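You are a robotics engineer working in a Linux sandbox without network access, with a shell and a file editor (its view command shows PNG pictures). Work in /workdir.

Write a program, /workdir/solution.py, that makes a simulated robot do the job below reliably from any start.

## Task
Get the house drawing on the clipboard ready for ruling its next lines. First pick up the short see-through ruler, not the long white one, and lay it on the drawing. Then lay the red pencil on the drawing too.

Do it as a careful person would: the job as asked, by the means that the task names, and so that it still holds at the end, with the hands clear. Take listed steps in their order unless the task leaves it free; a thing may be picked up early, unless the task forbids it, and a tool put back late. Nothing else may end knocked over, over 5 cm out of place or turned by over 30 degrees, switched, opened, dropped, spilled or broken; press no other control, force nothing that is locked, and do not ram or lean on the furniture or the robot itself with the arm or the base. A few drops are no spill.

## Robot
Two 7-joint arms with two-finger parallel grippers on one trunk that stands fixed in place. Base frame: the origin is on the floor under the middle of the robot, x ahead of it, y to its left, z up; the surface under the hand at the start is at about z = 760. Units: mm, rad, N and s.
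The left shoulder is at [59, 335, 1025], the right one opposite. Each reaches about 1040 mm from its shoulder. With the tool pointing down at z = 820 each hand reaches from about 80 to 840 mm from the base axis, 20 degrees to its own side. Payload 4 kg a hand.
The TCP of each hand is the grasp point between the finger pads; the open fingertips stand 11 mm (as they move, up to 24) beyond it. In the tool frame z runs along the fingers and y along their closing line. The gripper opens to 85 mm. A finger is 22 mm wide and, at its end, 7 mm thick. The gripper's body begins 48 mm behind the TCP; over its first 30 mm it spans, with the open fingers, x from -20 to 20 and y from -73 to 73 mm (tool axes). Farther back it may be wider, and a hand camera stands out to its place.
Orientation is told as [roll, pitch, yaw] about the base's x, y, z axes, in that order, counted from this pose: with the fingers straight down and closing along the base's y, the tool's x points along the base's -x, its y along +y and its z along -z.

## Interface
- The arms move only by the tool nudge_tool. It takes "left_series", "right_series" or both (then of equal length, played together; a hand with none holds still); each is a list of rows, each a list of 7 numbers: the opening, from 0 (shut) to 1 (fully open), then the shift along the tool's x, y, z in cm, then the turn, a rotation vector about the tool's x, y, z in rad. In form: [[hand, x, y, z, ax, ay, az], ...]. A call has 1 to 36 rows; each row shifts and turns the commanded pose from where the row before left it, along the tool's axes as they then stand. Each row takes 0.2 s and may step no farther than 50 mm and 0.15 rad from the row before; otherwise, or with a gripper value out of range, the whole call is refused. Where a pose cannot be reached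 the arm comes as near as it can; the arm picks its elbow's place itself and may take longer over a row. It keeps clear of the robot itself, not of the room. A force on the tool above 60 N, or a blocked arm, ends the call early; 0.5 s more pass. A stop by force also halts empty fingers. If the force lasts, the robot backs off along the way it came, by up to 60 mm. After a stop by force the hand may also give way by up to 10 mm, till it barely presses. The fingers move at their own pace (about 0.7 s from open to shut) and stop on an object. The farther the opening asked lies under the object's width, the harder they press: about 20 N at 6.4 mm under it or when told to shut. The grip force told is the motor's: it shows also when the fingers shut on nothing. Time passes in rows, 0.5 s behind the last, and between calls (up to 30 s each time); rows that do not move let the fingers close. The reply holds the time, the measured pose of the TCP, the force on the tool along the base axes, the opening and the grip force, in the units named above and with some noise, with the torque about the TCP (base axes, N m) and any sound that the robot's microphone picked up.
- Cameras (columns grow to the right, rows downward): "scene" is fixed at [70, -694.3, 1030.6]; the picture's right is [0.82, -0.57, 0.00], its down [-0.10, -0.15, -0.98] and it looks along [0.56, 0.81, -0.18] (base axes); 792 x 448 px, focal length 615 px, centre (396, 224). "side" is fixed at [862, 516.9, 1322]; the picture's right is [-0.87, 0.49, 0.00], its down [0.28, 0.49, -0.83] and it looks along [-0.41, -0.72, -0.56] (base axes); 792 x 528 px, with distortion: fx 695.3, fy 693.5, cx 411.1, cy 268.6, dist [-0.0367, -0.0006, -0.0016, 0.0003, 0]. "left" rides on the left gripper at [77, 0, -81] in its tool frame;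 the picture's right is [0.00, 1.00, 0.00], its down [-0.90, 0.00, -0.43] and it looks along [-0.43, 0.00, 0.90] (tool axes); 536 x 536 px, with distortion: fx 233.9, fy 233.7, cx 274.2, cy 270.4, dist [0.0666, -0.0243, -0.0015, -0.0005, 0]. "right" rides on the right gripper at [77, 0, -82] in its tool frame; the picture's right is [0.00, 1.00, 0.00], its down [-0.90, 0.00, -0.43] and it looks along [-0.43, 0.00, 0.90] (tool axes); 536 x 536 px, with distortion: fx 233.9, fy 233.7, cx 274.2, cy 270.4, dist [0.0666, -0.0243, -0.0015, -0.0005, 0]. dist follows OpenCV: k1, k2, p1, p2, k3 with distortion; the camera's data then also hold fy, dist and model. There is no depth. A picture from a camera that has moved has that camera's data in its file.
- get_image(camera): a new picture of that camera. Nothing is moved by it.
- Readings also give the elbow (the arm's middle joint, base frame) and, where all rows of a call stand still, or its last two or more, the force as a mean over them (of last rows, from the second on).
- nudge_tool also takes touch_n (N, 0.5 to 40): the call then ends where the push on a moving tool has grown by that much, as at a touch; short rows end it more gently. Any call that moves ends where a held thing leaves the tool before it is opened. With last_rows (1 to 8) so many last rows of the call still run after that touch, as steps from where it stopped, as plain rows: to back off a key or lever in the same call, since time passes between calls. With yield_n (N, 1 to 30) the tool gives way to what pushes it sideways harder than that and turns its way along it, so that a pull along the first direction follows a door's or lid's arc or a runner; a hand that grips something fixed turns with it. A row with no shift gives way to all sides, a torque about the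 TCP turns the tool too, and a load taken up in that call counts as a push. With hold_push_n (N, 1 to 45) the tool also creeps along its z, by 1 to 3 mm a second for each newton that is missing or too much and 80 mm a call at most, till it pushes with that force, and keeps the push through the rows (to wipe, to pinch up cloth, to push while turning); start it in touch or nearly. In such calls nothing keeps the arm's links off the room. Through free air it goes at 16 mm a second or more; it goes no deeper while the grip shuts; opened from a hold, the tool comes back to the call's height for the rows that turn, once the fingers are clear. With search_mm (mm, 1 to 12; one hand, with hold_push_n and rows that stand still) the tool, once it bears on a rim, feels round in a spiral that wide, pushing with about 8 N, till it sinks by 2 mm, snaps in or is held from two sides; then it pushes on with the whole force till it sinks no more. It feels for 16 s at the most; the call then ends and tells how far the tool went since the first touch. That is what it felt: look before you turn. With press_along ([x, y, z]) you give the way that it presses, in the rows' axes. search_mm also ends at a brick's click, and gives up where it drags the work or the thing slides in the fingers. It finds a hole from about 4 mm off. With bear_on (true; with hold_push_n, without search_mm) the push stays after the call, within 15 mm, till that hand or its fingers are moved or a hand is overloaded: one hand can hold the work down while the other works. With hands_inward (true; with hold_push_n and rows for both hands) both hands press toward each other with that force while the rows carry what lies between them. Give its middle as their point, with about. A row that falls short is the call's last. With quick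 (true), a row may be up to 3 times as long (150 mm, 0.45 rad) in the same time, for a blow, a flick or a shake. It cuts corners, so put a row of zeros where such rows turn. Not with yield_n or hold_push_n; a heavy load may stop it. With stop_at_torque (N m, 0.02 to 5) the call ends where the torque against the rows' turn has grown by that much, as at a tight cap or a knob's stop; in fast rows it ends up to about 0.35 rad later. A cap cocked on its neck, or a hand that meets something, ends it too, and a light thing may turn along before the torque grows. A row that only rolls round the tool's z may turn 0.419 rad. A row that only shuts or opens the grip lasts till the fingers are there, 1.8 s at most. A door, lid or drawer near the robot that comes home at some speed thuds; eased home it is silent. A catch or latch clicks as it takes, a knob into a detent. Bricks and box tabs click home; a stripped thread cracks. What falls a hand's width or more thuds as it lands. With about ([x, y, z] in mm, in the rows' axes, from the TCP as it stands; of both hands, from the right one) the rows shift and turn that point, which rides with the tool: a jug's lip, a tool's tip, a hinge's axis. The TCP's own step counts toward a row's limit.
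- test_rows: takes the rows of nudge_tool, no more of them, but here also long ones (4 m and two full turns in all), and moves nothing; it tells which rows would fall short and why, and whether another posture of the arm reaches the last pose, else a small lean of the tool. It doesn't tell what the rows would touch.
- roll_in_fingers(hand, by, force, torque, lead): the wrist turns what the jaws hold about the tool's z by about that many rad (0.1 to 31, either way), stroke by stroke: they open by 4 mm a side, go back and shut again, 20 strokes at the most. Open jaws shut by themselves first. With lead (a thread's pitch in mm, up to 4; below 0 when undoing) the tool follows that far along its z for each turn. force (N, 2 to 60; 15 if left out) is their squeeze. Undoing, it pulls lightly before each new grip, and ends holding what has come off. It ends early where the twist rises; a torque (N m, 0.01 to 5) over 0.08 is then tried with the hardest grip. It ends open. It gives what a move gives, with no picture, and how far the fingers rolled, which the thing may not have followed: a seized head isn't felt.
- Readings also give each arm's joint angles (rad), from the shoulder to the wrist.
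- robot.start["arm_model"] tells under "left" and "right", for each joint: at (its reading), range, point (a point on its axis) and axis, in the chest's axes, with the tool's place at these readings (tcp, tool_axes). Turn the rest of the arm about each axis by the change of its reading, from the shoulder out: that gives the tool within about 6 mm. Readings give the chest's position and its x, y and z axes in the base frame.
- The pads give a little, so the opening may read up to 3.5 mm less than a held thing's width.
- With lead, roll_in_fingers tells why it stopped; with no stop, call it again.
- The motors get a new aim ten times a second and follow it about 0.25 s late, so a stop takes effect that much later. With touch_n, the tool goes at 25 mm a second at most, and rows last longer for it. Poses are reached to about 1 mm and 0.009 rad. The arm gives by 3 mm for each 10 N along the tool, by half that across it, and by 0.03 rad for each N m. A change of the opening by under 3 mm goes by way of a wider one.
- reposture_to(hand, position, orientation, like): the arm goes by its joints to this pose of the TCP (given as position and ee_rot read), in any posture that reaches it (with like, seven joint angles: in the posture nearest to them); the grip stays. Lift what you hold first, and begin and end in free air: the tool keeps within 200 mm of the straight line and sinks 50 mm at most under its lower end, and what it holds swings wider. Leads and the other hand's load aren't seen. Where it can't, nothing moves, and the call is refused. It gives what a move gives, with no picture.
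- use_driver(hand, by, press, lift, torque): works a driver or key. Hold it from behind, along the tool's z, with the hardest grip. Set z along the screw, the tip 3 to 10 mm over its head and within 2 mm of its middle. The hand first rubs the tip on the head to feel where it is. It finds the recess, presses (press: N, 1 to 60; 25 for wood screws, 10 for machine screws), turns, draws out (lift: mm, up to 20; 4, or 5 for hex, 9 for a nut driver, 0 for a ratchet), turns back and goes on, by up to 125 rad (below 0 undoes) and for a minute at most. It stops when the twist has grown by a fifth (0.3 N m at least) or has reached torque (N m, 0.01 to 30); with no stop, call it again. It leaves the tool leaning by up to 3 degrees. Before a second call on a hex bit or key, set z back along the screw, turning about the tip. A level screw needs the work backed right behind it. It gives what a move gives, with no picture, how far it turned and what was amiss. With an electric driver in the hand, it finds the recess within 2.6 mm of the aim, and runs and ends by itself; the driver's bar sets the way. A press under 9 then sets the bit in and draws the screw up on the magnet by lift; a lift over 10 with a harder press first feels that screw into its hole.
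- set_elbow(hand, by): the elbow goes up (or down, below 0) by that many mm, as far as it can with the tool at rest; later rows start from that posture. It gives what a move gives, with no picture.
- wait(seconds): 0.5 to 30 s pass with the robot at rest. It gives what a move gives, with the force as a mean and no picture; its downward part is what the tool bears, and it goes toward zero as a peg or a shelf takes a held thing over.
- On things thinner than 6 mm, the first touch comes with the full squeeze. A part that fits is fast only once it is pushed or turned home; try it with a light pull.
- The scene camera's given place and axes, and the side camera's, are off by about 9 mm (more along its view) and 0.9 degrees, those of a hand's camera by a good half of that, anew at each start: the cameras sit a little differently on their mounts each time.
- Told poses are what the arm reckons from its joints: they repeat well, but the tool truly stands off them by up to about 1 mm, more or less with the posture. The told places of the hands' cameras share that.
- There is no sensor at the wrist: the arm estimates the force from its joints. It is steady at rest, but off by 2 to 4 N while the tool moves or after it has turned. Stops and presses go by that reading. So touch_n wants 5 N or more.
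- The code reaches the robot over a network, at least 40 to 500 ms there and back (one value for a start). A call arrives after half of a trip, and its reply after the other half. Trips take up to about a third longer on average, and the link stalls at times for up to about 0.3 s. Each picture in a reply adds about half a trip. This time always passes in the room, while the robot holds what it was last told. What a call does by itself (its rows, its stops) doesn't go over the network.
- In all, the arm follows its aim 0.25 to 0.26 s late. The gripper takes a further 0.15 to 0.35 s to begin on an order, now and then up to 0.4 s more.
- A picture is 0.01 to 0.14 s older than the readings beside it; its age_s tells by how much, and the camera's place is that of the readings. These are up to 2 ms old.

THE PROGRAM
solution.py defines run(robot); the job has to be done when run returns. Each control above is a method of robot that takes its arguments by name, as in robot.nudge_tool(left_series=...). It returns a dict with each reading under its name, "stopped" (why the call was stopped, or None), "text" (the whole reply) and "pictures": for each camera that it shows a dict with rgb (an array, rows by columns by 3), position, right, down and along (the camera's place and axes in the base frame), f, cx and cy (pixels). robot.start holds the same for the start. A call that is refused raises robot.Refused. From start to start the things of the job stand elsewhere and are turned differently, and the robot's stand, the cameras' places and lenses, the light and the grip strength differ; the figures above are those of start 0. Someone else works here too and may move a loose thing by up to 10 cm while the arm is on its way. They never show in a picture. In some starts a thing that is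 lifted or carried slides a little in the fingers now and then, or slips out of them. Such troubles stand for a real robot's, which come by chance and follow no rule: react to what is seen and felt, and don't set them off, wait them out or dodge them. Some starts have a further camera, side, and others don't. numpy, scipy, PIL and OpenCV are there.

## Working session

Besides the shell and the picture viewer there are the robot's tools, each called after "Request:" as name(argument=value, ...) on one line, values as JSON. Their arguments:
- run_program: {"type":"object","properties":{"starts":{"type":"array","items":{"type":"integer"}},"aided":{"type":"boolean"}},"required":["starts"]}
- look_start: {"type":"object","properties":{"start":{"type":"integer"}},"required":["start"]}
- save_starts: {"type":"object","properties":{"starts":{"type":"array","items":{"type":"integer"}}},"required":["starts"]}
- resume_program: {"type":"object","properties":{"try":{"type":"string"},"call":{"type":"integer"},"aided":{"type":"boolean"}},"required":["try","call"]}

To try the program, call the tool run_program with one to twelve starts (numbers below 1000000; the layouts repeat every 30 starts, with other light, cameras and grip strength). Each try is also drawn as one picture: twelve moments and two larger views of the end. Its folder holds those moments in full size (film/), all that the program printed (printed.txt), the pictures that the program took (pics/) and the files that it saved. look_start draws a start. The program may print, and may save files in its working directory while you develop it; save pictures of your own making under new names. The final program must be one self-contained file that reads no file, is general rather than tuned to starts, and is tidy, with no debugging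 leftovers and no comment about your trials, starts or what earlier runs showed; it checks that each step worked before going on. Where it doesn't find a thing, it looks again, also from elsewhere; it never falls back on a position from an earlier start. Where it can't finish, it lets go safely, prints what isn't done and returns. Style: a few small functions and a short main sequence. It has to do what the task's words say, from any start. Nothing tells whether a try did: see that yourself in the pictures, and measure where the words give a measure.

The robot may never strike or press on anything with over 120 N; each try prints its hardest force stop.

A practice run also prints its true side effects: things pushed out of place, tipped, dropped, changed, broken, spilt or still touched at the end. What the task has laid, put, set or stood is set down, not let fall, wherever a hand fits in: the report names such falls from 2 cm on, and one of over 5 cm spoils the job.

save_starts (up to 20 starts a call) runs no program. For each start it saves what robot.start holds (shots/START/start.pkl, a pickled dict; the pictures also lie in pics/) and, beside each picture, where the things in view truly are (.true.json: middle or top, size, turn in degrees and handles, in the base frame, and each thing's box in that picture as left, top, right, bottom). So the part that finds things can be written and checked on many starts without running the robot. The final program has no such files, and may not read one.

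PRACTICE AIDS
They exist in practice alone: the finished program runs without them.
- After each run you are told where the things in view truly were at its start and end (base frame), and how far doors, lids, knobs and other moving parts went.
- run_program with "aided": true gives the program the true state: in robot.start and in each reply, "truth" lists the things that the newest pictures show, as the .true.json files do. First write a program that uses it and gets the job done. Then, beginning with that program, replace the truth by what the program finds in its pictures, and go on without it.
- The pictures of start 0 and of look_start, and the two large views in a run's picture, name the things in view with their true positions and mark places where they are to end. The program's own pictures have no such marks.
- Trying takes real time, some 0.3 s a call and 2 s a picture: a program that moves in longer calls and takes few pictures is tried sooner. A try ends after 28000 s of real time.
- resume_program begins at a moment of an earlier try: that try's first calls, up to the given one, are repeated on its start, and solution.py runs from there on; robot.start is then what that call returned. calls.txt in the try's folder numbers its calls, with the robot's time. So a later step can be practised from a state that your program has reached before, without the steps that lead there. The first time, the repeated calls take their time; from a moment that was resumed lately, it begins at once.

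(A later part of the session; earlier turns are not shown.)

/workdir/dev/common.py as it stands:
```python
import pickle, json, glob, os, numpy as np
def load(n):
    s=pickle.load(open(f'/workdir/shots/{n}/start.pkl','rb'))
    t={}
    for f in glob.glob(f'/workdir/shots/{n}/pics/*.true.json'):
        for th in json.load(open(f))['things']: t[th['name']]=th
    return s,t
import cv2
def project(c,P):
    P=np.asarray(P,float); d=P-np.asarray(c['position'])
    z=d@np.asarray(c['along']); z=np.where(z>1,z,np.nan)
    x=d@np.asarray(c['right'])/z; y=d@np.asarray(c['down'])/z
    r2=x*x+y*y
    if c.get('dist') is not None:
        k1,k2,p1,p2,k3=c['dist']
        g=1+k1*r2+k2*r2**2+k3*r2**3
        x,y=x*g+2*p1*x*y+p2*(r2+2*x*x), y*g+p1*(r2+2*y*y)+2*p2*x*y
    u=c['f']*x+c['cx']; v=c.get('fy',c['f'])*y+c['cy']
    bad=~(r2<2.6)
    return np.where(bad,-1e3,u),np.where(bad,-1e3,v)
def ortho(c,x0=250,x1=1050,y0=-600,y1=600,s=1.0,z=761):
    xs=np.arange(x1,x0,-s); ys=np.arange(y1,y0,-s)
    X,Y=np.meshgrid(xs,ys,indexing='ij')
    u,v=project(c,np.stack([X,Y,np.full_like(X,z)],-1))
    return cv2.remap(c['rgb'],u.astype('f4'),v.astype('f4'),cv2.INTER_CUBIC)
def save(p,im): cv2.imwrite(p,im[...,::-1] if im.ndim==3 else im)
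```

View /workdir/dev/m0.png

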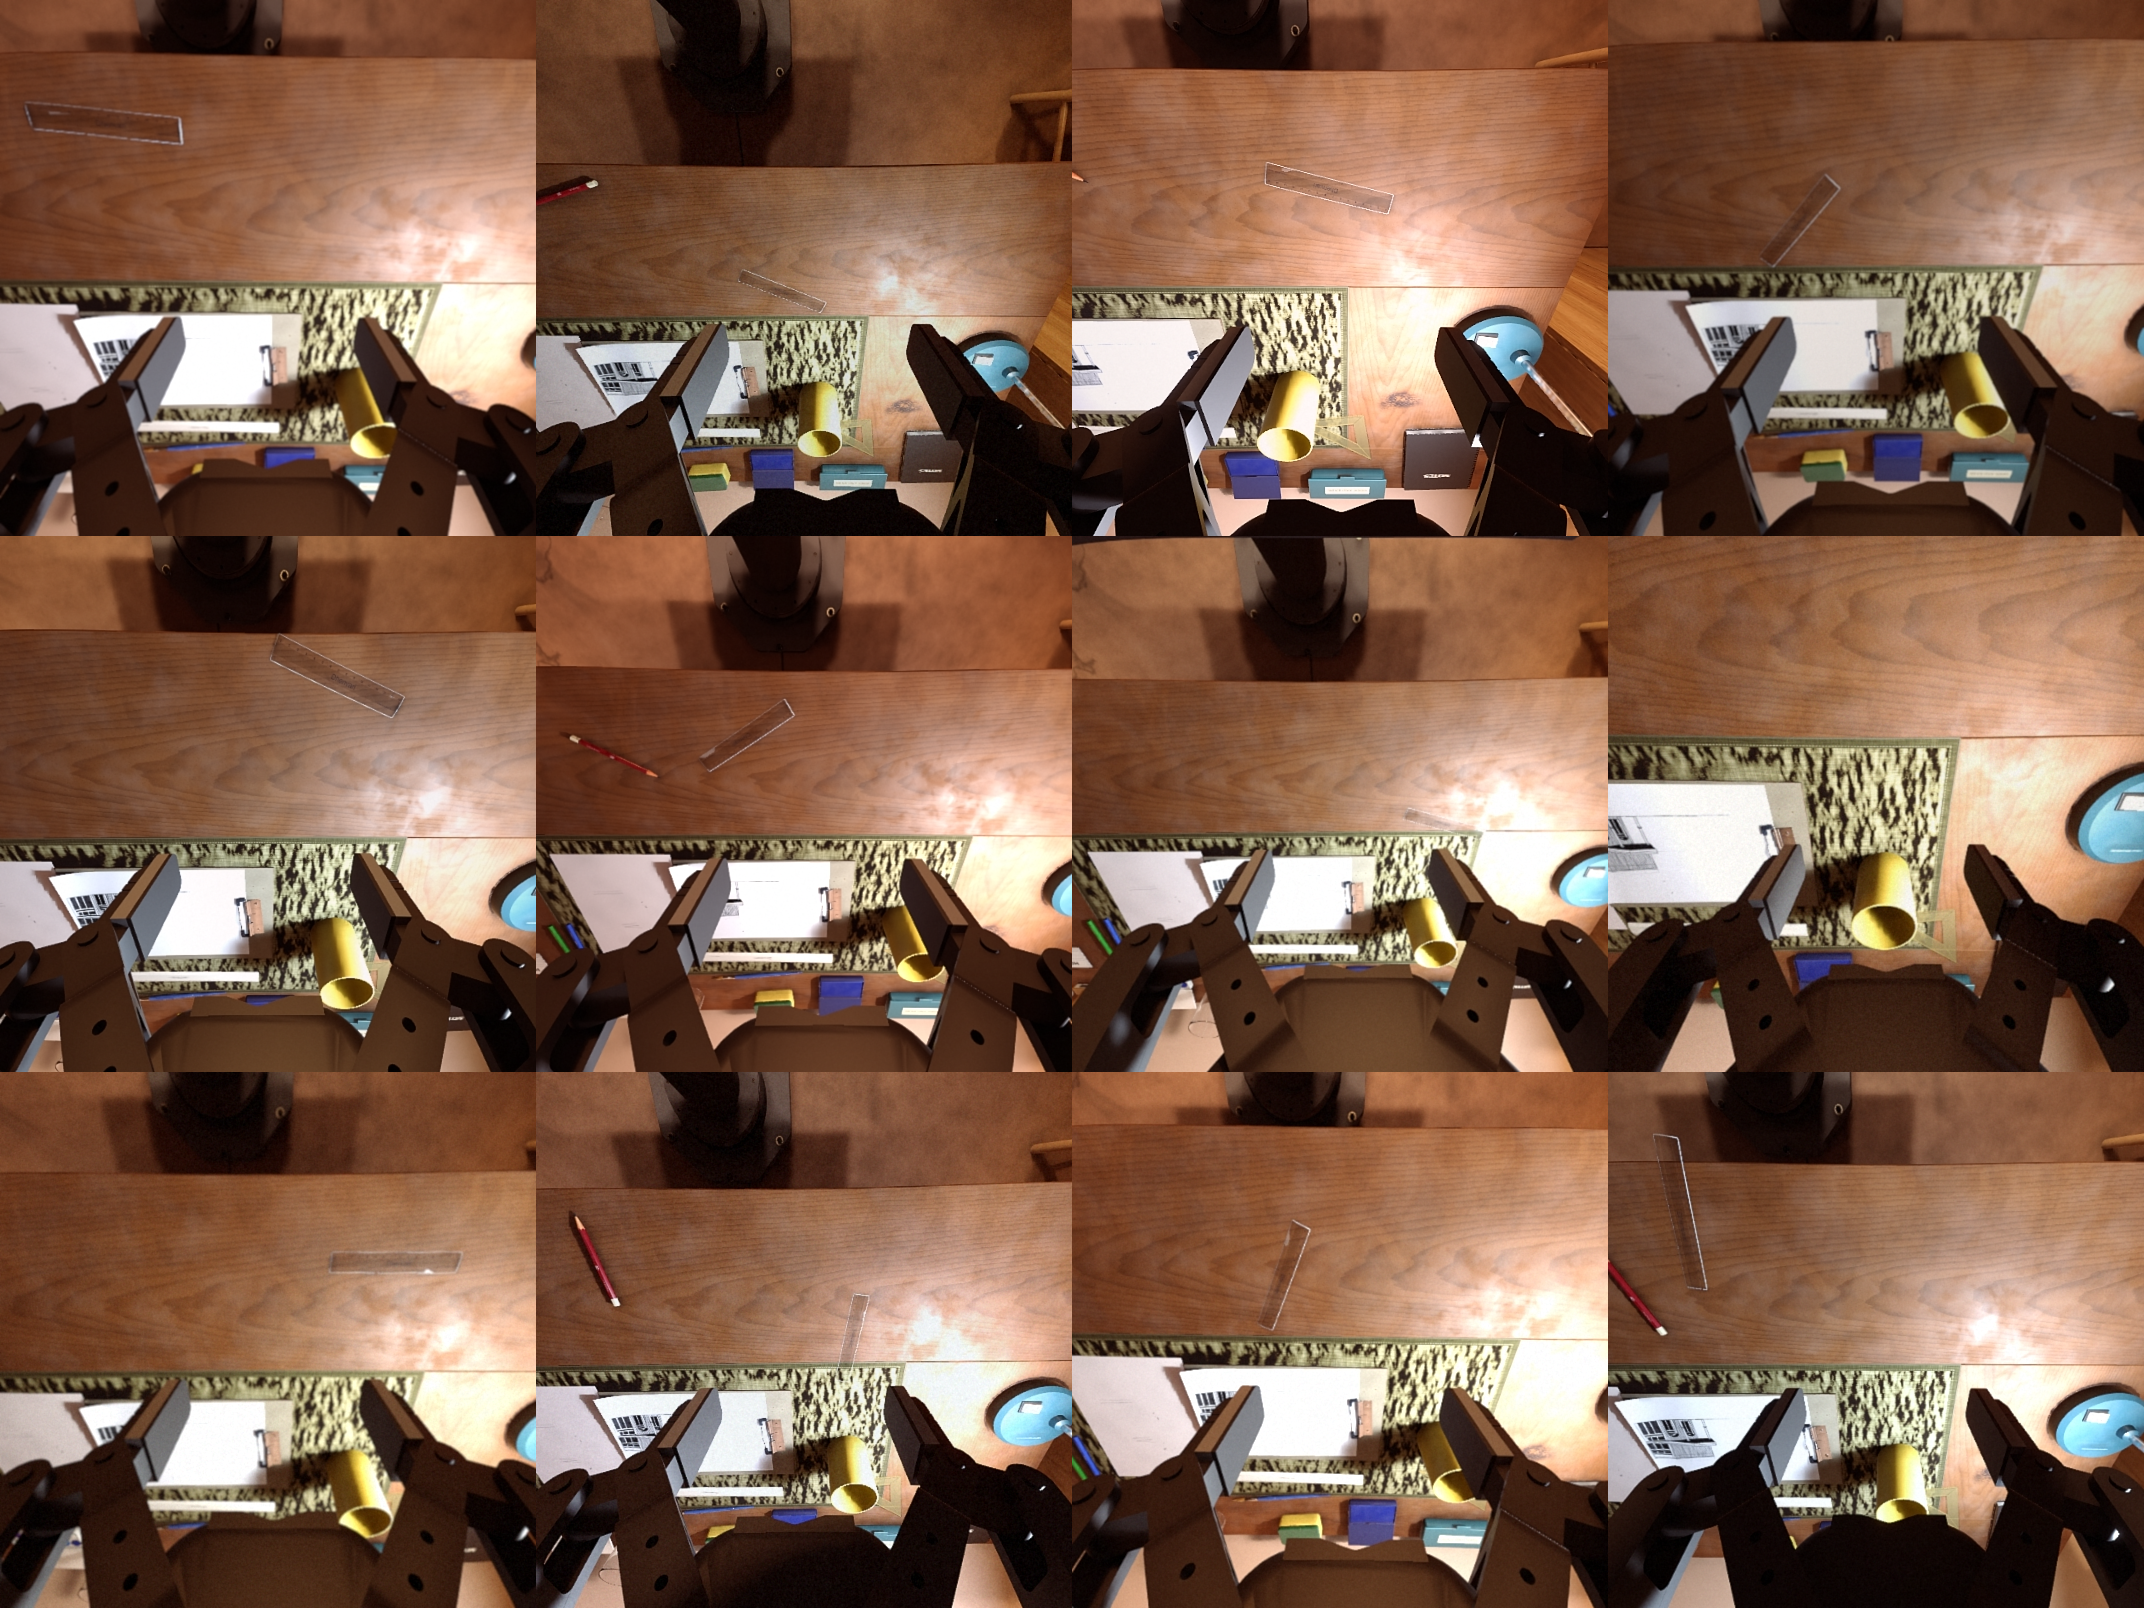

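```bash
cd /workdir/dev; python3 -c "
from common import *
rows=[]
for n in (16,14,18):
    s,t=load(n)
    rows.append(np.hstack([ortho(s['pictures'][c],s=1.8) for c in ('left','right','side')]))
save('o.png',np.vstack(rows))
"
```

```text
(no output)
```

View /workdir/dev/o.png

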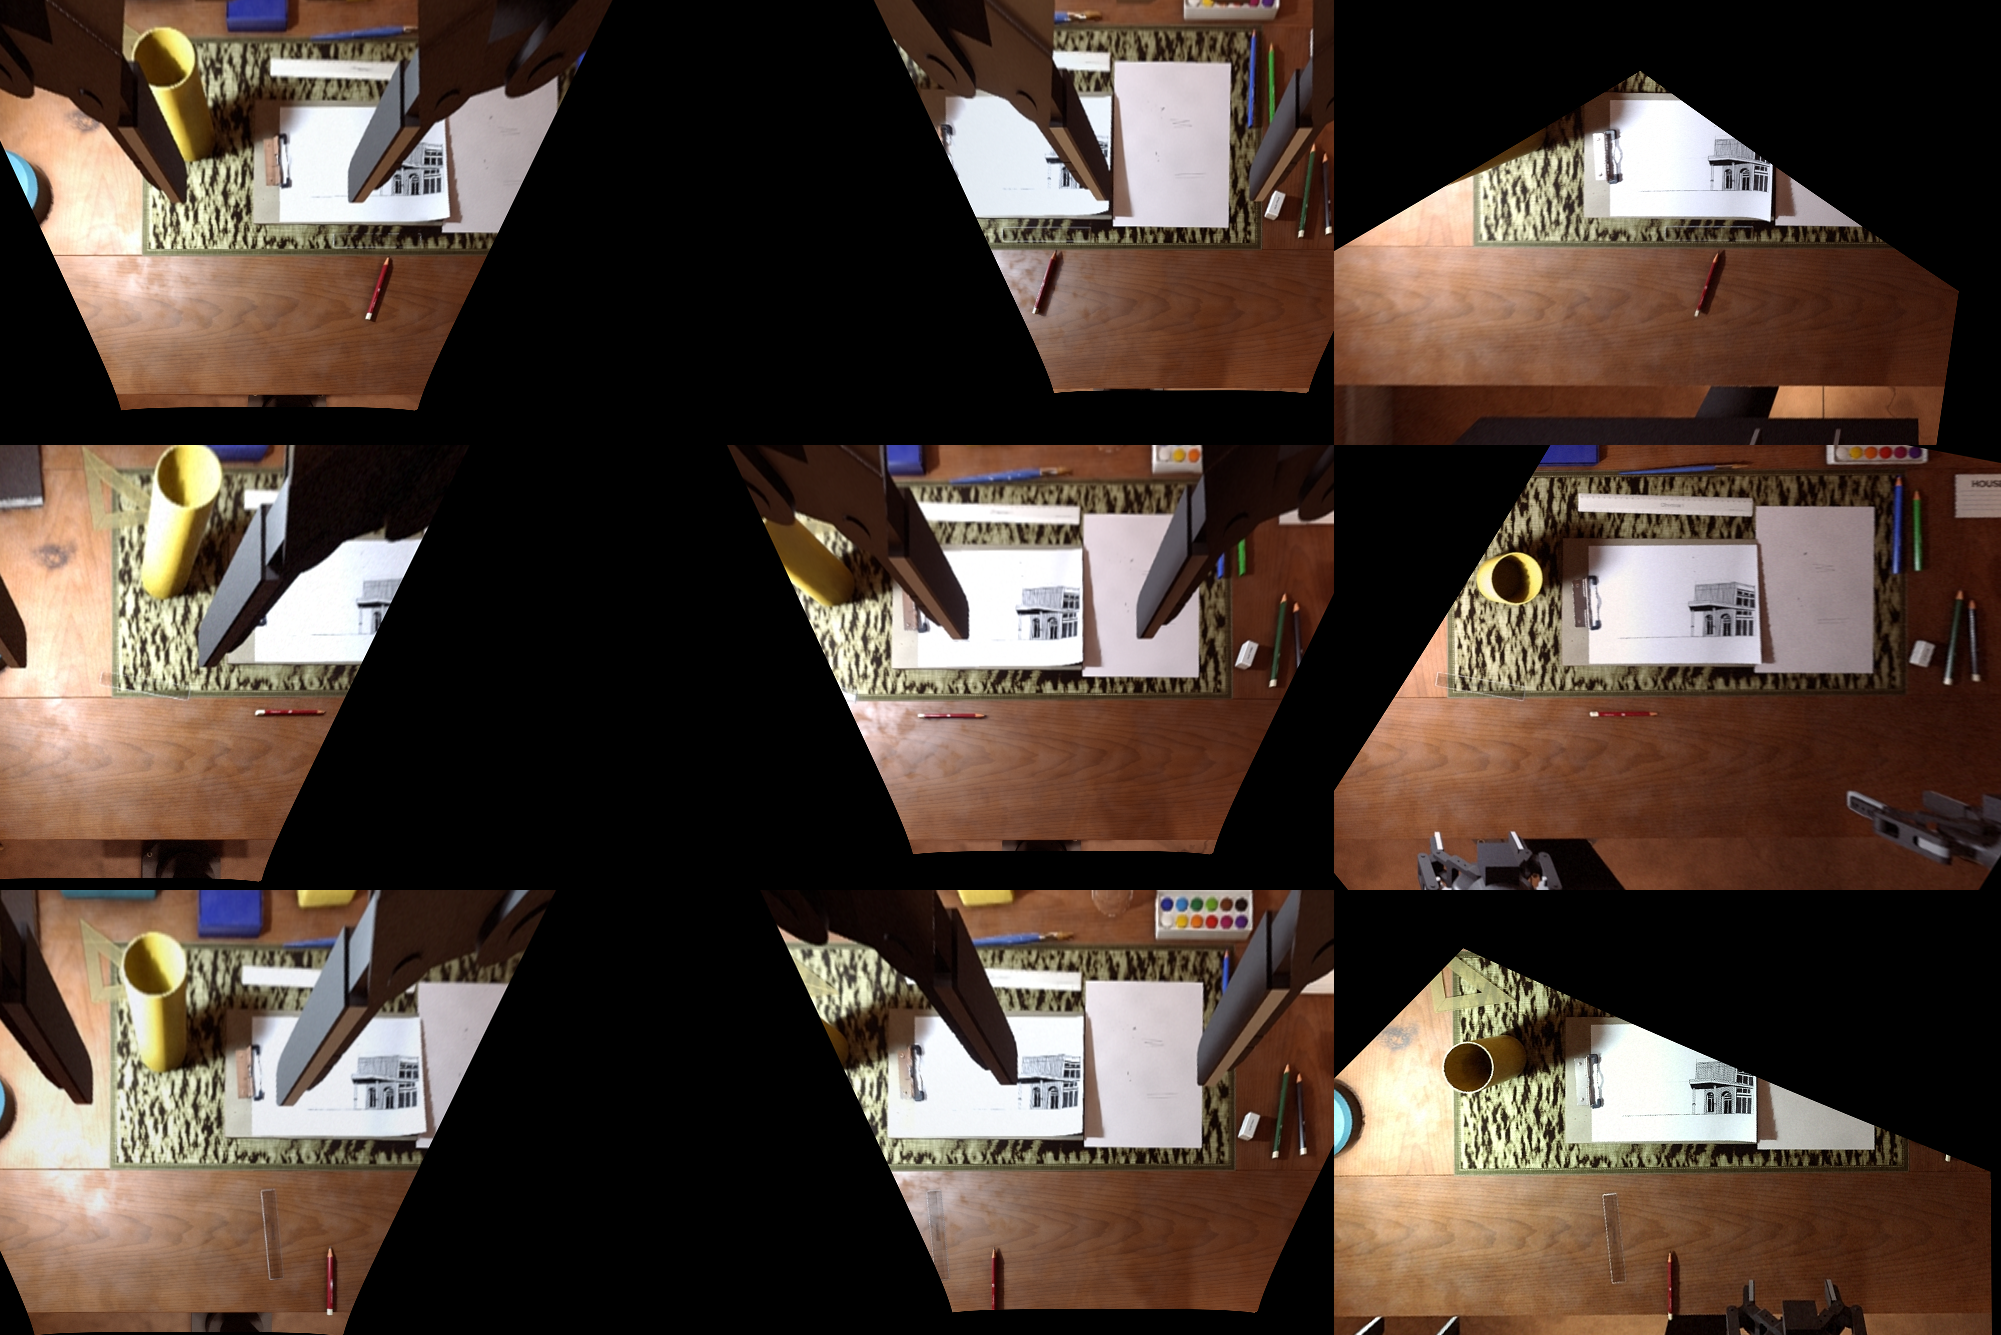

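```bash
cd /workdir; cat > dev/lib0.py <<'E'
import pickle
import numpy as np
from scipy.spatial.transform import Rotation as Rot
DOWN = np.diag([-1.0, 1.0, -1.0])
def tool_axes(heading, lean):
    h = np.array([np.cos(heading), np.sin(heading), 0.0]); up=np.array([0,0,1.0])
    z = h*np.sin(lean) - up*np.cos(lean); x = h*np.cos(lean) + up*np.sin(lean)
    return np.column_stack([x, np.cross(z, x), z])
LOG=[]
class Hand:
    def __init__(s, robot, side):
        s.robot, s.side, s.last, s.open = robot, side, robot.start, 85.0
        s.shoulder=np.array([59,335 if side=='left' else -335.])
    @property
    def p(s): return np.array(s.last[s.side+'_position'])
    @property
    def R(s): return Rot.from_euler('xyz', s.last[s.side+'_ee_rot']).as_matrix() @ DOWN
    def rows(s,p,R,step=40,turn=0.14,p0=None,R0=None):
        p0=s.p if p0 is None else p0; R0=s.R if R0 is None else R0
        rv=Rot.from_matrix(R0.T@R).as_rotvec(); d=np.asarray(p)-p0
        n=int(max(1,np.ceil(np.linalg.norm(d)/step),np.ceil(np.linalg.norm(rv)/turn)))
        return [[s.open/85,*((R0@Rot.from_rotvec(rv*i/n).as_matrix()).T@d/n/10).tolist(),*(rv/n).tolist()] for i in range(n)]
    def send(s,rows,**k):
        for i in range(0,len(rows),36):
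            s.last=s.robot.nudge_tool(**{s.side+'_series':rows[i:i+36]},**k)
            if s.last['stopped']: break
        r=s.last; sd=s.side
        print(sd,'t',r['clock'],'p',r[sd+'_position'],'rot',r[sd+'_ee_rot'],'F',r[sd+'_ft_force'],'w',r[sd+'_width'],r[sd+'_finger_force'],'q',r[sd+'_joint angles'],'STOP',r['stopped'],list(r['pictures']))
    def go(s,p,R,step=40,**k):
        print(' go',np.round(p,1)); s.send(s.rows(p,R,step),**k)
    def grip(s,w,n=1,**k):
        s.open=w; print(' grip',w); s.send([[w/85,0,0,0,0,0,0]]*n,**k)
    def look(s,tag=''):
        r=s.robot.get_image(camera=s.side)
        LOG.append(dict(tag=tag,side=s.side,pic=r['pictures'][s.side],p=s.p,R=s.R,truth=r.get('truth'),w=s.last[s.side+'_width']))
        pickle.dump(LOG,open('log.pkl','wb'))
        return r
def wrap(a): return (a+np.pi)%(2*np.pi)-np.pi
E
cat dev/lib0.py > solution.py; cat >> solution.py <<'E'
def run(robot):
    T={t['name']:t for t in robot.start['truth']}
    L,Rh=Hand(robot,'left'),Hand(robot,'right')
    for H,sg in((L,1),(Rh,-1)):
        LOG.append(dict(tag='start',side=H.side,pic=robot.start['pictures'][H.side],p=H.p,R=H.R,truth=robot.start['truth'],w=85))
        H.go([540,sg*230,980],tool_axes(-sg*np.pi/2,0.0)); r=H.look('s1')
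        if sg==1: print(r['text']); print(H.last['text']); print(list(r))
        H.go([560,sg*160,1000],tool_axes(-sg*0.3,0.44)); H.look('s2')
        H.go([400,sg*280,980],tool_axes(0,0.44)); r=H.look('s3')
    c=np.array(T['house drawing']['centre'])
    for H,name,w0,w1,dy in((L,'short ruler',42,15,40),(Rh,'two B pencil',30,0,-40)):
        T.update({t['name']:t for t in H.look('pre')['truth']})
        t=T[name]; xy=np.array(t['centre'][:2]); a=np.radians(t['yaw'])
        rad=np.arctan2(*(xy-H.shoulder)[::-1])
        if abs(wrap(a-rad))>np.pi/2: a=wrap(a+np.pi)
        lean=0.35; R=tool_axes(a,lean); corner=np.array([-11,0,23.])
        at=lambda xy,z,R: np.array([*xy,z])-R@corner
        r=robot.test_rows(**{H.side+'_series':H.rows(at(xy,860,R),R,1000,3)+H.rows(at([1100,0],860,R),R,1000,3,p0=at(xy,860,R),R0=R)}); print({k:v for k,v in r.items() if k!='truth'})
        r=robot.test_rows(**{H.side+'_series':H.rows(at(xy,860,R),R,1000,3)}); print({k:v for k,v in r.items() if k!='truth'})
        H.go(at(xy,850,R),R); T.update({t['name']:t for t in H.look('above')['truth']}); print(T[name])
        H.open=w0; H.go(at(xy,772,R),R); H.look('low')
        H.go(at(xy,755,R),R,step=1.0,touch_n=5); print(H.last['text'])
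        H.grip(w0,3)
        H.grip(w1); H.grip(w1,3); H.look('grip')
        H.go(at(xy,800,R),R,step=10); print([t for t in H.look('lift')['truth'] if t['name']==name])
        g=c[:2]+[0,dy]; R=tool_axes(np.arctan2(*(g-H.shoulder)[::-1])*0.5,lean)
        H.go(at(g,800,R),R,step=25); H.look('over')
        H.go(at(g,774,R),R,step=10)
        H.go(at(g,755,R),R,step=1.0,touch_n=5); print([t for t in H.look('down')['truth'] if t['name']==name])
        H.grip(w0-6)
        H.go(at(g,860,R),R,step=15); H.grip(85); print([t for t in H.look('after')['truth'] if t['name']==name])
        H.go([400,np.sign(dy)*280,980],tool_axes(0,0.44))
E
```

```text
(no output)
```

Request:
run_program(starts=[0], aided=true)

```text
start 0: the program ran to its end; ended at 86 s after 60 calls; force stops 0; side effects: none; picture: runs/003_start0/film.png
truly, at the start (base frame, mm): short ruler middle [400.0, 17.0, 761.0], turned -94.0 degrees; house drawing middle [760.0, 50.0, 764.0], its own corners [[655.0, 198.0, 763.0], [655.0, -97.0, 776.0], [865.0, -99.0, 765.0], [865.0, 198.0, 763.0]], 100% lying open; two B pencil middle [532.0, -217.0, 764.0], turned -178.0 degrees; wire clip middle [765.0, 188.0, 766.0], turned to 0.4 degrees (shut -1.0, open 75.0); instrument drawer middle [547.0, 50.0, 659.0], slid to 0.0 (shut 0.0, open 320.0); clipboard middle [764.0, 73.0, 764.0], turned -90.0 degrees; eraser middle [670.0, -390.0, 766.0], turned -20.0 degrees; pencil pot middle [807.0, 357.0, 810.0], turned -90.0 degrees; hard pencil middle [700.0, -450.0, 764.0], turned -8.0 degrees; scrap paper sheet middle [785.0, -206.0, 760.0], its own corners [[637.0, -99.0, 760.0], [635.0, -309.0, 760.0], [932.0, -312.0, 760.0], [934.0, -102.0, 760.0]], 100% lying open; pencil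 drawer middle [547.0, 457.0, 659.0], slid to 0.0 (shut 0.0, open 320.0); soft pencil middle [695.0, -485.0, 764.0], turned 3.0 degrees
truly, at the end (base frame, mm): short ruler middle [403.0, 17.0, 761.0], turned -93.0 degrees; house drawing middle [760.0, 50.0, 764.0], its own corners [[655.0, 199.0, 763.0], [655.0, -97.0, 776.0], [865.0, -98.0, 765.0], [865.0, 199.0, 763.0]], 100% lying open; two B pencil middle [760.0, 9.0, 767.0], turned -166.0 degrees; eraser middle [670.0, -390.0, 766.0], turned -20.0 degrees; pencil drawer middle [547.0, 457.0, 659.0], slid to 0.0 (shut 0.0, open 320.0); hard pencil middle [700.0, -450.0, 764.0], turned -8.0 degrees; soft pencil middle [695.0, -485.0, 764.0], turned 3.0 degrees; instrument drawer middle [547.0, 50.0, 659.0], slid to 0.0 (shut 0.0, open 320.0); wire clip middle [765.0, 188.0, 766.0], turned to 0.4 degrees (shut -1.0, open 75.0); scrap paper sheet middle [785.0, -206.0, 760.0], its own corners [[637.0, -99.0, 760.0], [635.0, -309.0, 760.0], [932.0, -312.0, 760.0], [934.0, -102.0, 760.0]], 100% lying open
truly, parts that move: wire clip turns from -1 (shut) to 75 (open) degrees: 0.4 at the start, 0.4 to 0.4 on the way, 0.4 at the end; instrument drawer slides from 0 (shut) to 320 (open) mm: 0 at the start, 0 to 0 on the way, 0 at the end; pencil drawer slides from 0 (shut) to 320 (open) mm: 0 at the start, 0 to 0 on the way, 0 at the end; ink pad lid turns from 0 (shut) to 172 (open) degrees: 172 at the start, 172 to 172 on the way, 172 at the end
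 785.9] rot [0.005, 0.351, -3.103] F [-0.5, -0.7, 0.4] w 30.2 0.5 q [0.307, 0.642, 0.021, 2.063, 0.689, 0.124, -0.927] STOP None []
 grip 0
right t 64.3 p [534.6, -215.7, 786.6] rot [0.003, 0.351, -3.103] F [-0.8, 1.5, 2.9] w 7.9 19.8 q [0.302, 0.641, 0.016, 2.063, 0.689, 0.126, -0.925] STOP None []
 grip 0
right t 65.6 p [534.6, -215.7, 786.6] rot [0.003, 0.351, -3.105] F [-0.8, 1.5, 2.9] w 7.9 20.2 q [0.302, 0.641, 0.016, 2.063, 0.689, 0.126, -0.925] STOP None []
 go [ 534.4 -216.9  825.4]
right t 67.4 p [534.8, -217.8, 824.9] rot [0.0, 0.346, -3.107] F [-0.9, -1.4, -0.6] w 7.9 20.1 q [0.182, 0.559, -0.138, 2.033, 0.634, 0.267, -0.84] STOP None []
[{'name': 'two B pencil', 'centre': [532.0, -218.0, 802.0], 'size': [122.0, 8.0, 7.0], 'yaw': -178.0, 'tilt': 0, 'foot_top_z': [798.0, 806.0]}]
 go [762.4  10.6 825.4]
right t 71.3 p [761.3, 12.0, 825.6] rot [-0.002, 0.354, -2.913] F [0.0, -1.0, -0.8] w 7.9 20.1 q [0.372, 1.138, -0.367, 0.764, 0.513, 0.96, -0.48] STOP None []
 go [762.4  10.6 799.4]
right t 73.0 p [763.3, 9.7, 800.4] rot [0.005, 0.349, -2.911] F [0.0, -0.7, 0.3] w 7.9 19.8 q [0.375, 1.173, -0.353, 0.768, 0.517, 0.929, -0.483] STOP None []
 go [762.4  10.6 780.4]
right t 76.8 p [762.6, 11.1, 790.4] rot [0.005, 0.349, -2.911] F [-0.6, 0.3, 0.4] w 7.9 19.7 q [0.377, 1.185, -0.347, 0.77, 0.517, 0.915, -0.489] STOP stopped in row 16 (right hand): the force on the tool changed by as much as was asked; the commanded pose now lies on the row's line, as far along as the tool got []
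[{'name': 'two B pencil', 'centre': [760.0, 9.0, 768.0], 'size': [122.0, 8.0, 7.0], 'yaw': -167.0, 'tilt': 0, 'foot_top_z': [764.0, 771.0]}]
 grip 24
right t 78.5 p [761.9, 10.3, 790.4] rot [0.005, 0.349, -2.911] F [-0.5, 0.3, -0.3] w 24.1 0.0 q [0.377, 1.182, -0.346, 0.777, 0.517, 0.911, -0.489] STOP None []
 go [762.4  10.6 885.4]
right t 80.7 p [762.5, 10.7, 885.2] rot [0.0, 0.352, -2.913] F [0.1, -1.2, -0.1] w 24.1 0.0 q [0.382, 1.087, -0.367, 0.675, 0.471, 1.089, -0.428] STOP None []
 grip 85
right t 82.5 p [762.4, 10.6, 885.4] rot [-0.007, 0.349, -2.916] F [-0.6, -1.3, -1.2] w 85.3 0.0 q [0.379, 1.089, -0.37, 0.67, 0.466, 1.096, -0.424] STOP None []
[{'name': 'two B pencil', 'centre': [760.0, 9.0, 767.0], 'size': [122.0, 8.0, 7.0], 'yaw': -166.0, 'tilt': 0, 'foot_top_z': [763.0, 770.0]}]
 go [ 400 -280  980]
right t 86.0 p [400.3, -281.1, 978.4] rot [-0.001, 0.449, -3.142] F [-1.1, -0.2, 0.1] w 85.3 0.0 q [-0.108, -0.096, -0.3, 2.297, 0.115, 0.499, -0.286] STOP None []
```

```bash
cd /workdir; ls -R runs/003_start0; cat runs/003_start0/printed.txt | cut -c1-700 | head -130
```

```text
runs/003_start0:
calls.txt
film
film.png
log.pkl
pics
printed.txt
solution.py

runs/003_start0/film:
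00_0s.png
01_6s.png
02_17s.png
03_23s.png
04_29s.png
05_40s.png
06_45s.png
07_61s.png
08_67s.png
09_73s.png
10_86s.png
11_86s.png

runs/003_start0/pics:
000_left.json
000_left.png
000_right.json
000_right.png
000_scene.json
000_scene.png
000_side.json
000_side.png
002_left.json
002_left.png
005_left.json
005_left.png
007_left.json
007_left.png
010_right.json
010_right.png
012_right.json
012_right.png
015_right.json
015_right.png
016_left.json
016_left.png
020_left.json
020_left.png
023_left.json
023_left.png
029_left.json
029_left.png
031_left.json
031_left.png
034_left.json
034_left.png
038_left.json
038_left.png
043_left.json
043_left.png
046_right.json
046_right.png
050_right.json
050_right.png
052_right.json
052_right.png
058_right.json
058_right.png
061_right.json
061_right.png
063_right.json
063_right.png
067_right.json
067_right.png
072_right.json
072_right.png
 go [540 230 980]
left t 3.1 p [540.0, 230.2, 980.3] rot [0.004, 0.0, 1.571] F [-1.6, 0.7, -3.0] w 85.3 0.1 q [0.063, 0.497, -0.222, 1.431, 0.11, 1.229, 1.274] STOP None []
taken
clock: 3.1
left_position: [540.0, 230.2, 980.3]
left_ee_rot: [0.004, 0.0, 1.571]
left_ft_force: [-1.6, 0.7, -3.0]
left_ft_torque: [-0.32, -0.34, 0.11]
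left_width: 85.3
left_finger_force: 0.1
left_joint angles: [0.063, 0.497, -0.222, 1.431, 0.11, 1.229, 1.274]
left_elbow: [259.1, 323.1, 1395.0]
right_position: [489.1, -236.1, 1045.7]
right_ee_rot: [0.0, 0.0, -0.002]
right_ft_force: [0.3, -0.4, 0.4]
right_ft_torque: [0.01, 0.02, -0.01]
right_width: 85.3
right_finger_force: 0.1
right_joint angles: [-0.504, 0.607, -1.262, 1.447, 0.576, 1.499, 2.4]
right_elbow: [261.1, -451.9, 1373.9]
left joints allow a turn about the tool's z of: [2.618, -5.236]
chest position: [0.1, -0.1, 1024.7]
chest axes: [[1.0, 0.0, 0.0], [0.0, 1.0, 0.0], [0.0, 0.0, 1.0]]
['stopped', 'text', 'taken', 'truth', 'pictures']
 go [ 560  160 1000]
left t 6.1 p [560.0, 160.2, 999.7] rot [0.004, 0.445, 2.842] F [-2.3, 0.4, -1.6] w 85.3 0.2 q [0.363, 0.284, 0.04, 1.782, -0.005, 0.63, -0.023] STOP None []
 go [400 280 980]
left t 8.3 p [399.7, 279.9, 980.7] rot [-0.002, 0.445, 3.138] F [-2.1, 0.2, -2.2] w 85.3 0.0 q [0.379, -0.105, 0.133, 2.299, 0.236, 0.527, -0.417] STOP None []
 go [ 540 -230  980]
right t 11.7 p [539.8, -229.6, 979.5] rot [0.0, -0.003, -1.571] F [-0.2, -0.3, -0.2] w 85.3 0.1 q [-0.23, 0.595, -0.745, 1.421, 0.41, 1.286, 1.026] STOP None []
 go [ 560 -160 1000]
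right t 14.8 p [560.0, -160.6, 1000.9] rot [-0.007, 0.438, -2.842] F [2.3, -2.6, -0.4] w 85.3 0.1 q [-0.012, 0.323, -0.447, 1.761, 0.272, 0.663, -0.26] STOP None []
 go [ 400 -280  980]
right t 17.0 p [399.0, -279.6, 978.6] rot [0.002, 0.452, 3.14] F [2.1, -1.3, -0.3] w 85.3 0.1 q [-0.14, -0.099, -0.34, 2.299, 0.122, 0.497, -0.304] STOP None []
{'stopped': None, 'text': 'left hand would fall short: row 2 (row 2: joint 4 at its end (1 is at the shoulder); short by 361.0 mm and 0.0 rad; no clear posture reaches the last pose from here)', 'left hand would fall short': 'row 2 (row 2: joint 4 at its end (1 is at the shoulder); short by 361.0 mm and 0.0 rad; no clear posture reaches the last pose from here)', 'pictures': {}}
{'stopped': None, 'text': 'every row is in reach', 'every row is in reach': '', 'pictures': {}}
 go [399.8  14.6 875.4]
left t 21.2 p [400.5, 14.5, 873.6] rot [0.0, 0.346, 1.503] F [-1.3, 0.9, -2.2] w 85.3 0.1 q [0.396, 0.496, -0.201, 1.916, -0.372, 0.602, 1.365] STOP None []
{'name': 'short ruler', 'centre': [400.0, 17.0, 761.0], 'size': [160.0, 25.0, 2.0], 'yaw': -94.0, 'tilt': 0, 'foot_top_z': [760.0, 762.0]}
 go [399.8  14.6 797.4]
left t 23.2 p [399.4, 14.8, 798.0] rot [0.003, 0.354, 1.505] F [-2.9, 0.2, -2.4] w 42.5 0.2 q [0.342, 0.663, -0.276, 1.983, -0.407, 0.377, 1.457] STOP None []
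 go [399.8  14.6 780.4]
left t 27.9 p [400.1, 14.7, 784.1] rot [0.0, 0.346, 1.504] F [1.0, 1.6, 1.5] w 42.5 0.2 q [0.349, 0.696, -0.274, 1.986, -0.401, 0.34, 1.459] STOP stopped in row 18 (left hand): the force on the tool changed by as much as was asked; the commanded pose now lies on the row's line, as far along as the tool got []
clock: 27.9
left_position: [400.1, 14.7, 784.1]
left_ee_rot: [0.0, 0.346, 1.504]
left_ft_force: [1.0, 1.6, 1.5]
left_ft_torque: [-0.13, 0.21, -0.12]
left_width: 42.5
left_finger_force: 0.2
left_joint angles: [0.349, 0.696, -0.274, 1.986, -0.401, 0.34, 1.459]
left_elbow: [313.8, 242.9, 1348.9]
right_position: [399.7, -278.8, 978.5]
right_ee_rot: [0.003, 0.449, -3.142]
right_ft_force: [2.0, -0.6, -1.0]
right_ft_torque: [0.13, 0.34, -0.17]
right_width: 85.3
right_finger_force: 0.1
right_joint angles: [-0.14, -0.096, -0.342, 2.293, 0.127, 0.503, -0.307]
right_elbow: [17.0, -330.0, 1443.1]
left joints allow a turn about the tool's z of: [3.142, -5.236]
chest position: [0.1, -0.1, 1024.7]
chest axes: [[1.0, 0.0, 0.0], [0.0, 1.0, 0.0], [0.0, 0.0, 1.0]]
stopped in row 18 (left hand): the force on the tool changed by as much as was asked; the commanded pose now lies on the row's line, as far along as the tool got
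 grip 42
left t 29.2 p [400.2, 14.6, 784.1] rot [0.0, 0.346, 1.504] F [1.0, 1.7, 1.4] w 42.5 0.1 q [0.349, 0.695, -0.276, 1.986, -0.401, 0.34, 1.459] STOP None []
 grip 15
left t 31.0 p [401.3, 14.4, 787.4] rot [-0.002, 0.346, 1.503] F [0.9, 0.4, 1.9] w 14.4 0.1 q [0.353, 0.688, -0.271, 1.983, -0.4, 0.351, 1.454] STOP stopped in row 1 (left hand): the held thing left the tool; the commanded pose is now the measured one []
 grip 15
left t 32.3 p [401.2, 14.3, 787.4] rot [0.0, 0.345, 1.504] F [1.1, 0.2, 1.8] w 14.4 0.1 q [0.353, 0.688, -0.271, 1.983, -0.4, 0.351, 1.454] STOP None []
 go [399.8  14.6 825.4]
left t 34.1 p [400.2, 14.8, 825.1] rot [-0.002, 0.345, 1.504] F [0.6, 1.5, -0.4] w 14.4 0.1 q [0.365, 0.599, -0.25, 1.963, -0.38, 0.454, 1.408] STOP None []
[{'name': 'short ruler', 'centre': [403.0, 17.0, 761.0], 'size': [160.0, 25.0, 2.0], 'yaw': -93.0, 'tilt': 0, 'foot_top_z': [760.0, 762.0]}]
 go [762.4  89.6 825.4]
left t 38.3 p [762.2, 87.8, 824.9] rot [0.003, 0.353, 2.971] F [0.4, 2.2, 0.7] w 14.4 0.1 q [0.567, 1.033, 0.511, 1.033, -0.513, 0.829, 0.099] STOP None []
 go [762.4  89.6 799.4]
left t 39.9 p [762.3, 90.1, 799.4] rot [0.0, 0.345, 2.976] F [1.6, 0.2, 0.4] w 14.4 0.0 q [0.571, 1.07, 0.524, 1.044, -0.545, 0.798, 0.113] STOP None []
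 go [762.4  89.6 780.4]
left t 43.6 p [763.0, 89.7, 790.0] rot [0.0, 0.347, 2.976] F [-1.3, 0.3, 1.9] w 14.4 0.0 q [0.569, 1.084, 0.517, 1.044, -0.546, 0.782, 0.115] STOP stopped in row 15 (left hand): the force on the tool changed by as much as was asked; the commanded pose now lies on the row's line, as far along as the tool got []
[{'name': 'short ruler', 'centre': [403.0, 17.0, 761.0], 'size': [160.0, 25.0, 2.0], 'yaw': -93.0, 'tilt': 0, 'foot_top_z': [760.0, 762.0]}]
 grip 36
left t 45.2 p [762.6, 90.0, 789.5] rot [0.003, 0.355, 2.978] F [0.0, -0.4, 1.6] w 36.4 0.2 q [0.567, 1.079, 0.511, 1.061, -0.552, 0.763, 0.122] STOP None []
 go [762.4  89.6 885.4]
left t 47.4 p [762.3, 89.4, 886.2] rot [0.0, 0.349, 2.967] F [-0.8, 0.2, 0.9] w 36.4 0.1 q [0.567, 0.969, 0.545, 0.962, -0.483, 0.965, 0.073] STOP None []
 grip 85
left t 49.1 p [762.3, 89.3, 885.8] rot [0.0, 0.349, 2.967] F [-1.1, -0.1, 0.6] w 85.3 0.1 q [0.567, 0.97, 0.545, 0.962, -0.483, 0.965, 0.073] STOP None []
[{'name': 'short ruler', 'centre': [403.0, 17.0, 761.0], 'size': [160.0, 25.0, 2.0], 'yaw': -93.0, 'tilt': 0, 'foot_top_z': [760.0, 762.0]}]
 go [400 280 980]
left t 52.8 p [400.7, 279.3, 981.0] rot [0.0, 0.44, -3.14] F [-0.4, -1.5, 0.7] w 85.3 0.1 q [1.126, -0.173, 0.782, 2.307, 0.482, 0.586, -0.684] STOP None []
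{'stopped': None, 'text': 'right hand would fall short: row 2 (row 2: joint 4 at its end (1 is at the shoulder); short by 271.0 mm and 0.0 rad; no clear posture reaches the last pose from here)', 'right hand would fall short': 'row 2 (row 2: joint 4 at its end (1 is at the shoulder); short by 271.0 mm and 0.0 rad; no clear posture reaches the last pose from here)', 'pictures': {}}
{'stopped': None, 'text': 'every row is in reach', 'every row is in reach': '', 'pictures': {}}
 go [ 534.4 -216.9  875.4]
right t 55.4 p [535.2, -216.6, 874.4] rot [0.004, 0.346, -3.105] F [1.1, -1.2, -2.9] w 85.3 0.1 q [0.08, 0.468, -0.281, 1.977, 0.552, 0.433, -0.747] STOP None []
{'name': 'two B pencil', 'centre': [532.0, -217.0, 764.0], 'size': [122.0, 8.0, 7.0], 'yaw': -178.0, 'tilt': 0, 'foot_top_z': [760.0, 767.0]}
 go [ 534.4 -216.9  797.4]
right t 57.4 p [533.3, -216.6, 797.2] rot [-0.006, 0.349, -3.109] F [1.8, -0.3, -1.2] w 30.2 0.1 q [0.251, 0.614, -0.042, 2.059, 0.682, 0.164, -0.906] STOP None []
 go [ 534.4 -216.9  780.4]
right t 61.5 p [534.6, -216.0, 785.9] rot [0.005, 0.351, -3.103] F [-0.5, -0.7, 0.8] w 30.2 0.1 q [0.307, 0.642, 0.021, 2.063, 0.689, 0.126, -0.927] STOP stopped in row 15 (right hand): the force on the tool changed by as much as was asked; the commanded pose now lies on the row's line, as far along as the tool got []
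clock: 61.5
left_position: [400.3, 279.8, 980.7]
left_ee_rot: [-0.002, 0.438, -3.14]
left_ft_force: [0.4, -0.7, 1.9]
left_ft_torque: [0.21, 0.14, -0.04]
left_width: 85.3
left_finger_force: 0.0
left_joint angles: [1.124, -0.171, 0.78, 2.307, 0.482, 0.588, -0.684]
left_elbow: [37.0, 393.9, 1439.9]
right_position: [534.6, -216.0, 785.9]
right_ee_rot: [0.005, 0.351, -3.103]
right_ft_force: [-0.5, -0.7, 0.8]
right_ft_torque: [0.0, -0.12, 0.04]
right_width: 30.2
right_finger_force: 0.1
right_joint angles: [0.307, 0.642, 0.021, 2.063, 0.689, 0.126, -0.927]
right_elbow: [301.9, -258.8, 1362.1]
right joints allow a turn about the tool's z of: [4.014, -4.538]
chest position: [0.1, -0.1, 1024.7]
chest axes: [[1.0, 0.0, 0.0], [0.0, 1.0, 0.0], [0.0, 0.0, 1.0]]
stopped in row 15 (right hand): the force on the tool changed by as much as was asked; the commanded pose now lies on the row's line, as far along as the tool got
 grip 30
right t 62.8 p [534.6, -216.0, 785.9] rot [0.005, 0.351, -3.103] F [-0.5, -0.7, 0.4] w 30.2 0.5 q [0.307, 0.642, 0.021, 2.063, 0.689, 0.124, -0.927] STOP None []
 grip 0
right t 64.3 p [534.6, -215.7, 786.6] rot [0.003, 0.351, -3.103] F [-0.8, 1.5, 2.9] w 7.9 19.8 q [0.302, 0.641, 0.016, 2.063, 0.689, 0.126, -0.925] STOP None []
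 grip 0
right t 65.6 p [534.6, -215.7, 786.6] rot [0.003, 0.351, -3.105] F [-0.8, 1.5, 2.9] w 7.9 20.2 q [0.302, 0.641, 0.016, 2.063, 0.689, 0.126, -0.925] STOP None []
 go [ 534.4 -216.9  825.4]
right t 67.4 p [534.8, -217.8, 824.9] rot [0.0, 0.346, -3.107] F [-0.9, -1.4, -0.6] w 7.9 20.1 q [0.182, 0.559, -0.138, 2.033, 0.634, 0.267, -0.84] STOP None []
[{'name': 'two B pencil', 'centre': [532.0, -218.0, 802.0], 'size': [122.0, 8.0, 7.0], 'yaw': -178.0, 'tilt': 0, 'foot_top_z': [798.0, 806.0]}]
 go [762.4  10.6 825.4]
right t 71.3 p [761.3, 12.0, 825.6] rot [-0.002, 0.354, -2.913] F [0.0, -1.0, -0.8] w 7.9 20.1 q [0.372, 1.138, -0.367, 0.764, 0.513, 0.96, -0.48] STOP None []
```

View /workdir/runs/003_start0/film.png

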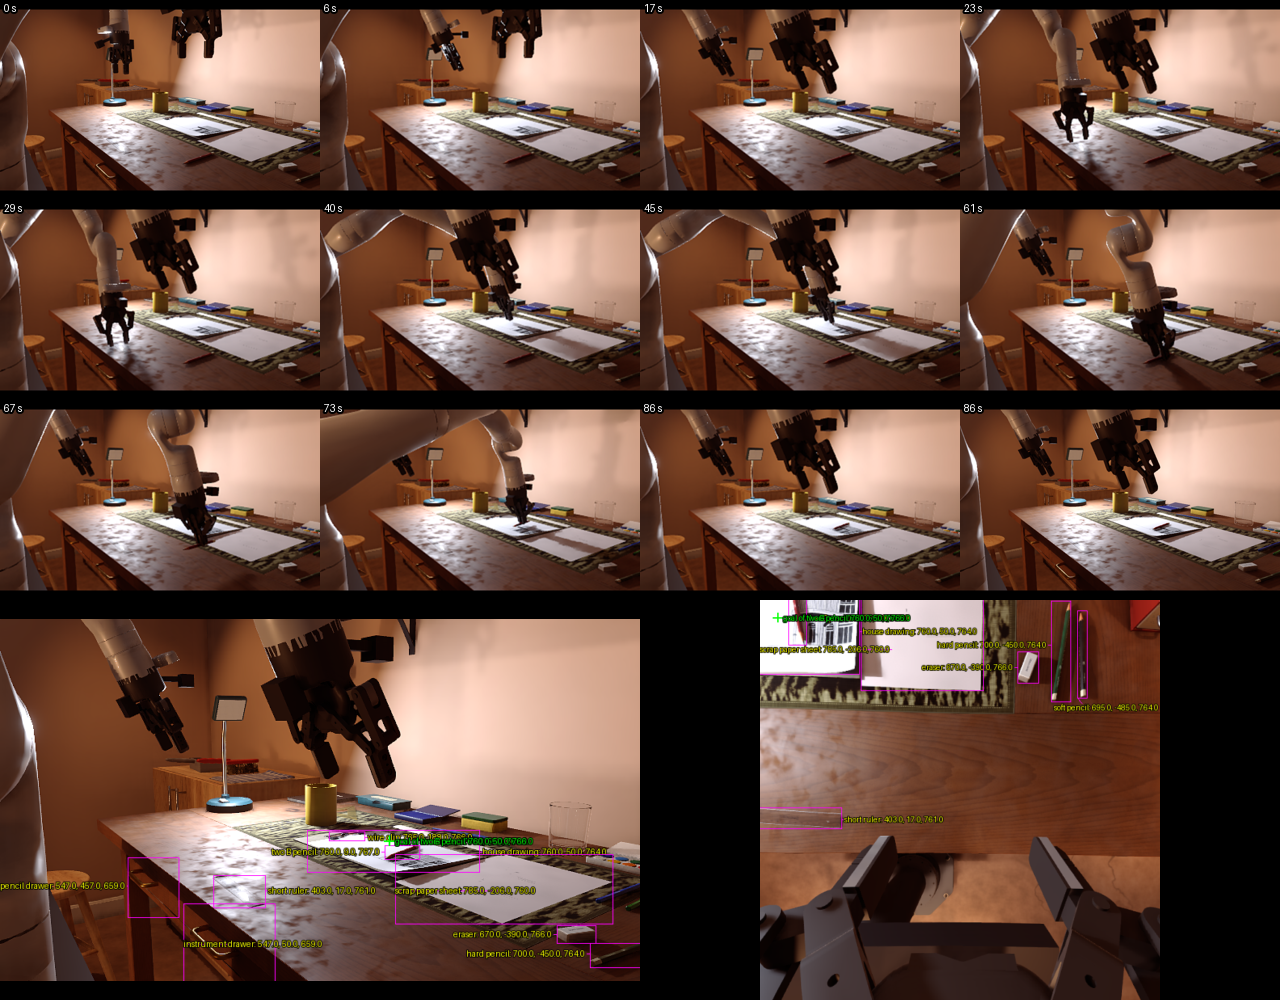

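```bash
cd /workdir/dev; cat >> common.py <<'E'
def montage(ims,cols=4,scale=1.0):
    ims=[cv2.resize(i,None,fx=scale,fy=scale,interpolation=cv2.INTER_AREA) if scale!=1 else i for i in ims]
    while len(ims)%cols: ims.append(np.zeros_like(ims[0]))
    return np.vstack([np.hstack(ims[i:i+cols]) for i in range(0,len(ims),cols)])
def label(im,t):
    im=np.ascontiguousarray(im).copy(); cv2.putText(im,str(t),(5,20),0,0.6,(0,255,0),2); return im
E
python3 -c "
from common import *
L=pickle.load(open('../runs/003_start0/log.pkl','rb'))
save('o.png',montage([label(e['pic']['rgb'],e['side']+e['tag']) for e in L if e['tag'] in('s1','s2','above','low','grip','after') and (e['side']=='left' or e['tag'] in('grip','after'))],4,0.85))
"
```

```text
(no output)
```

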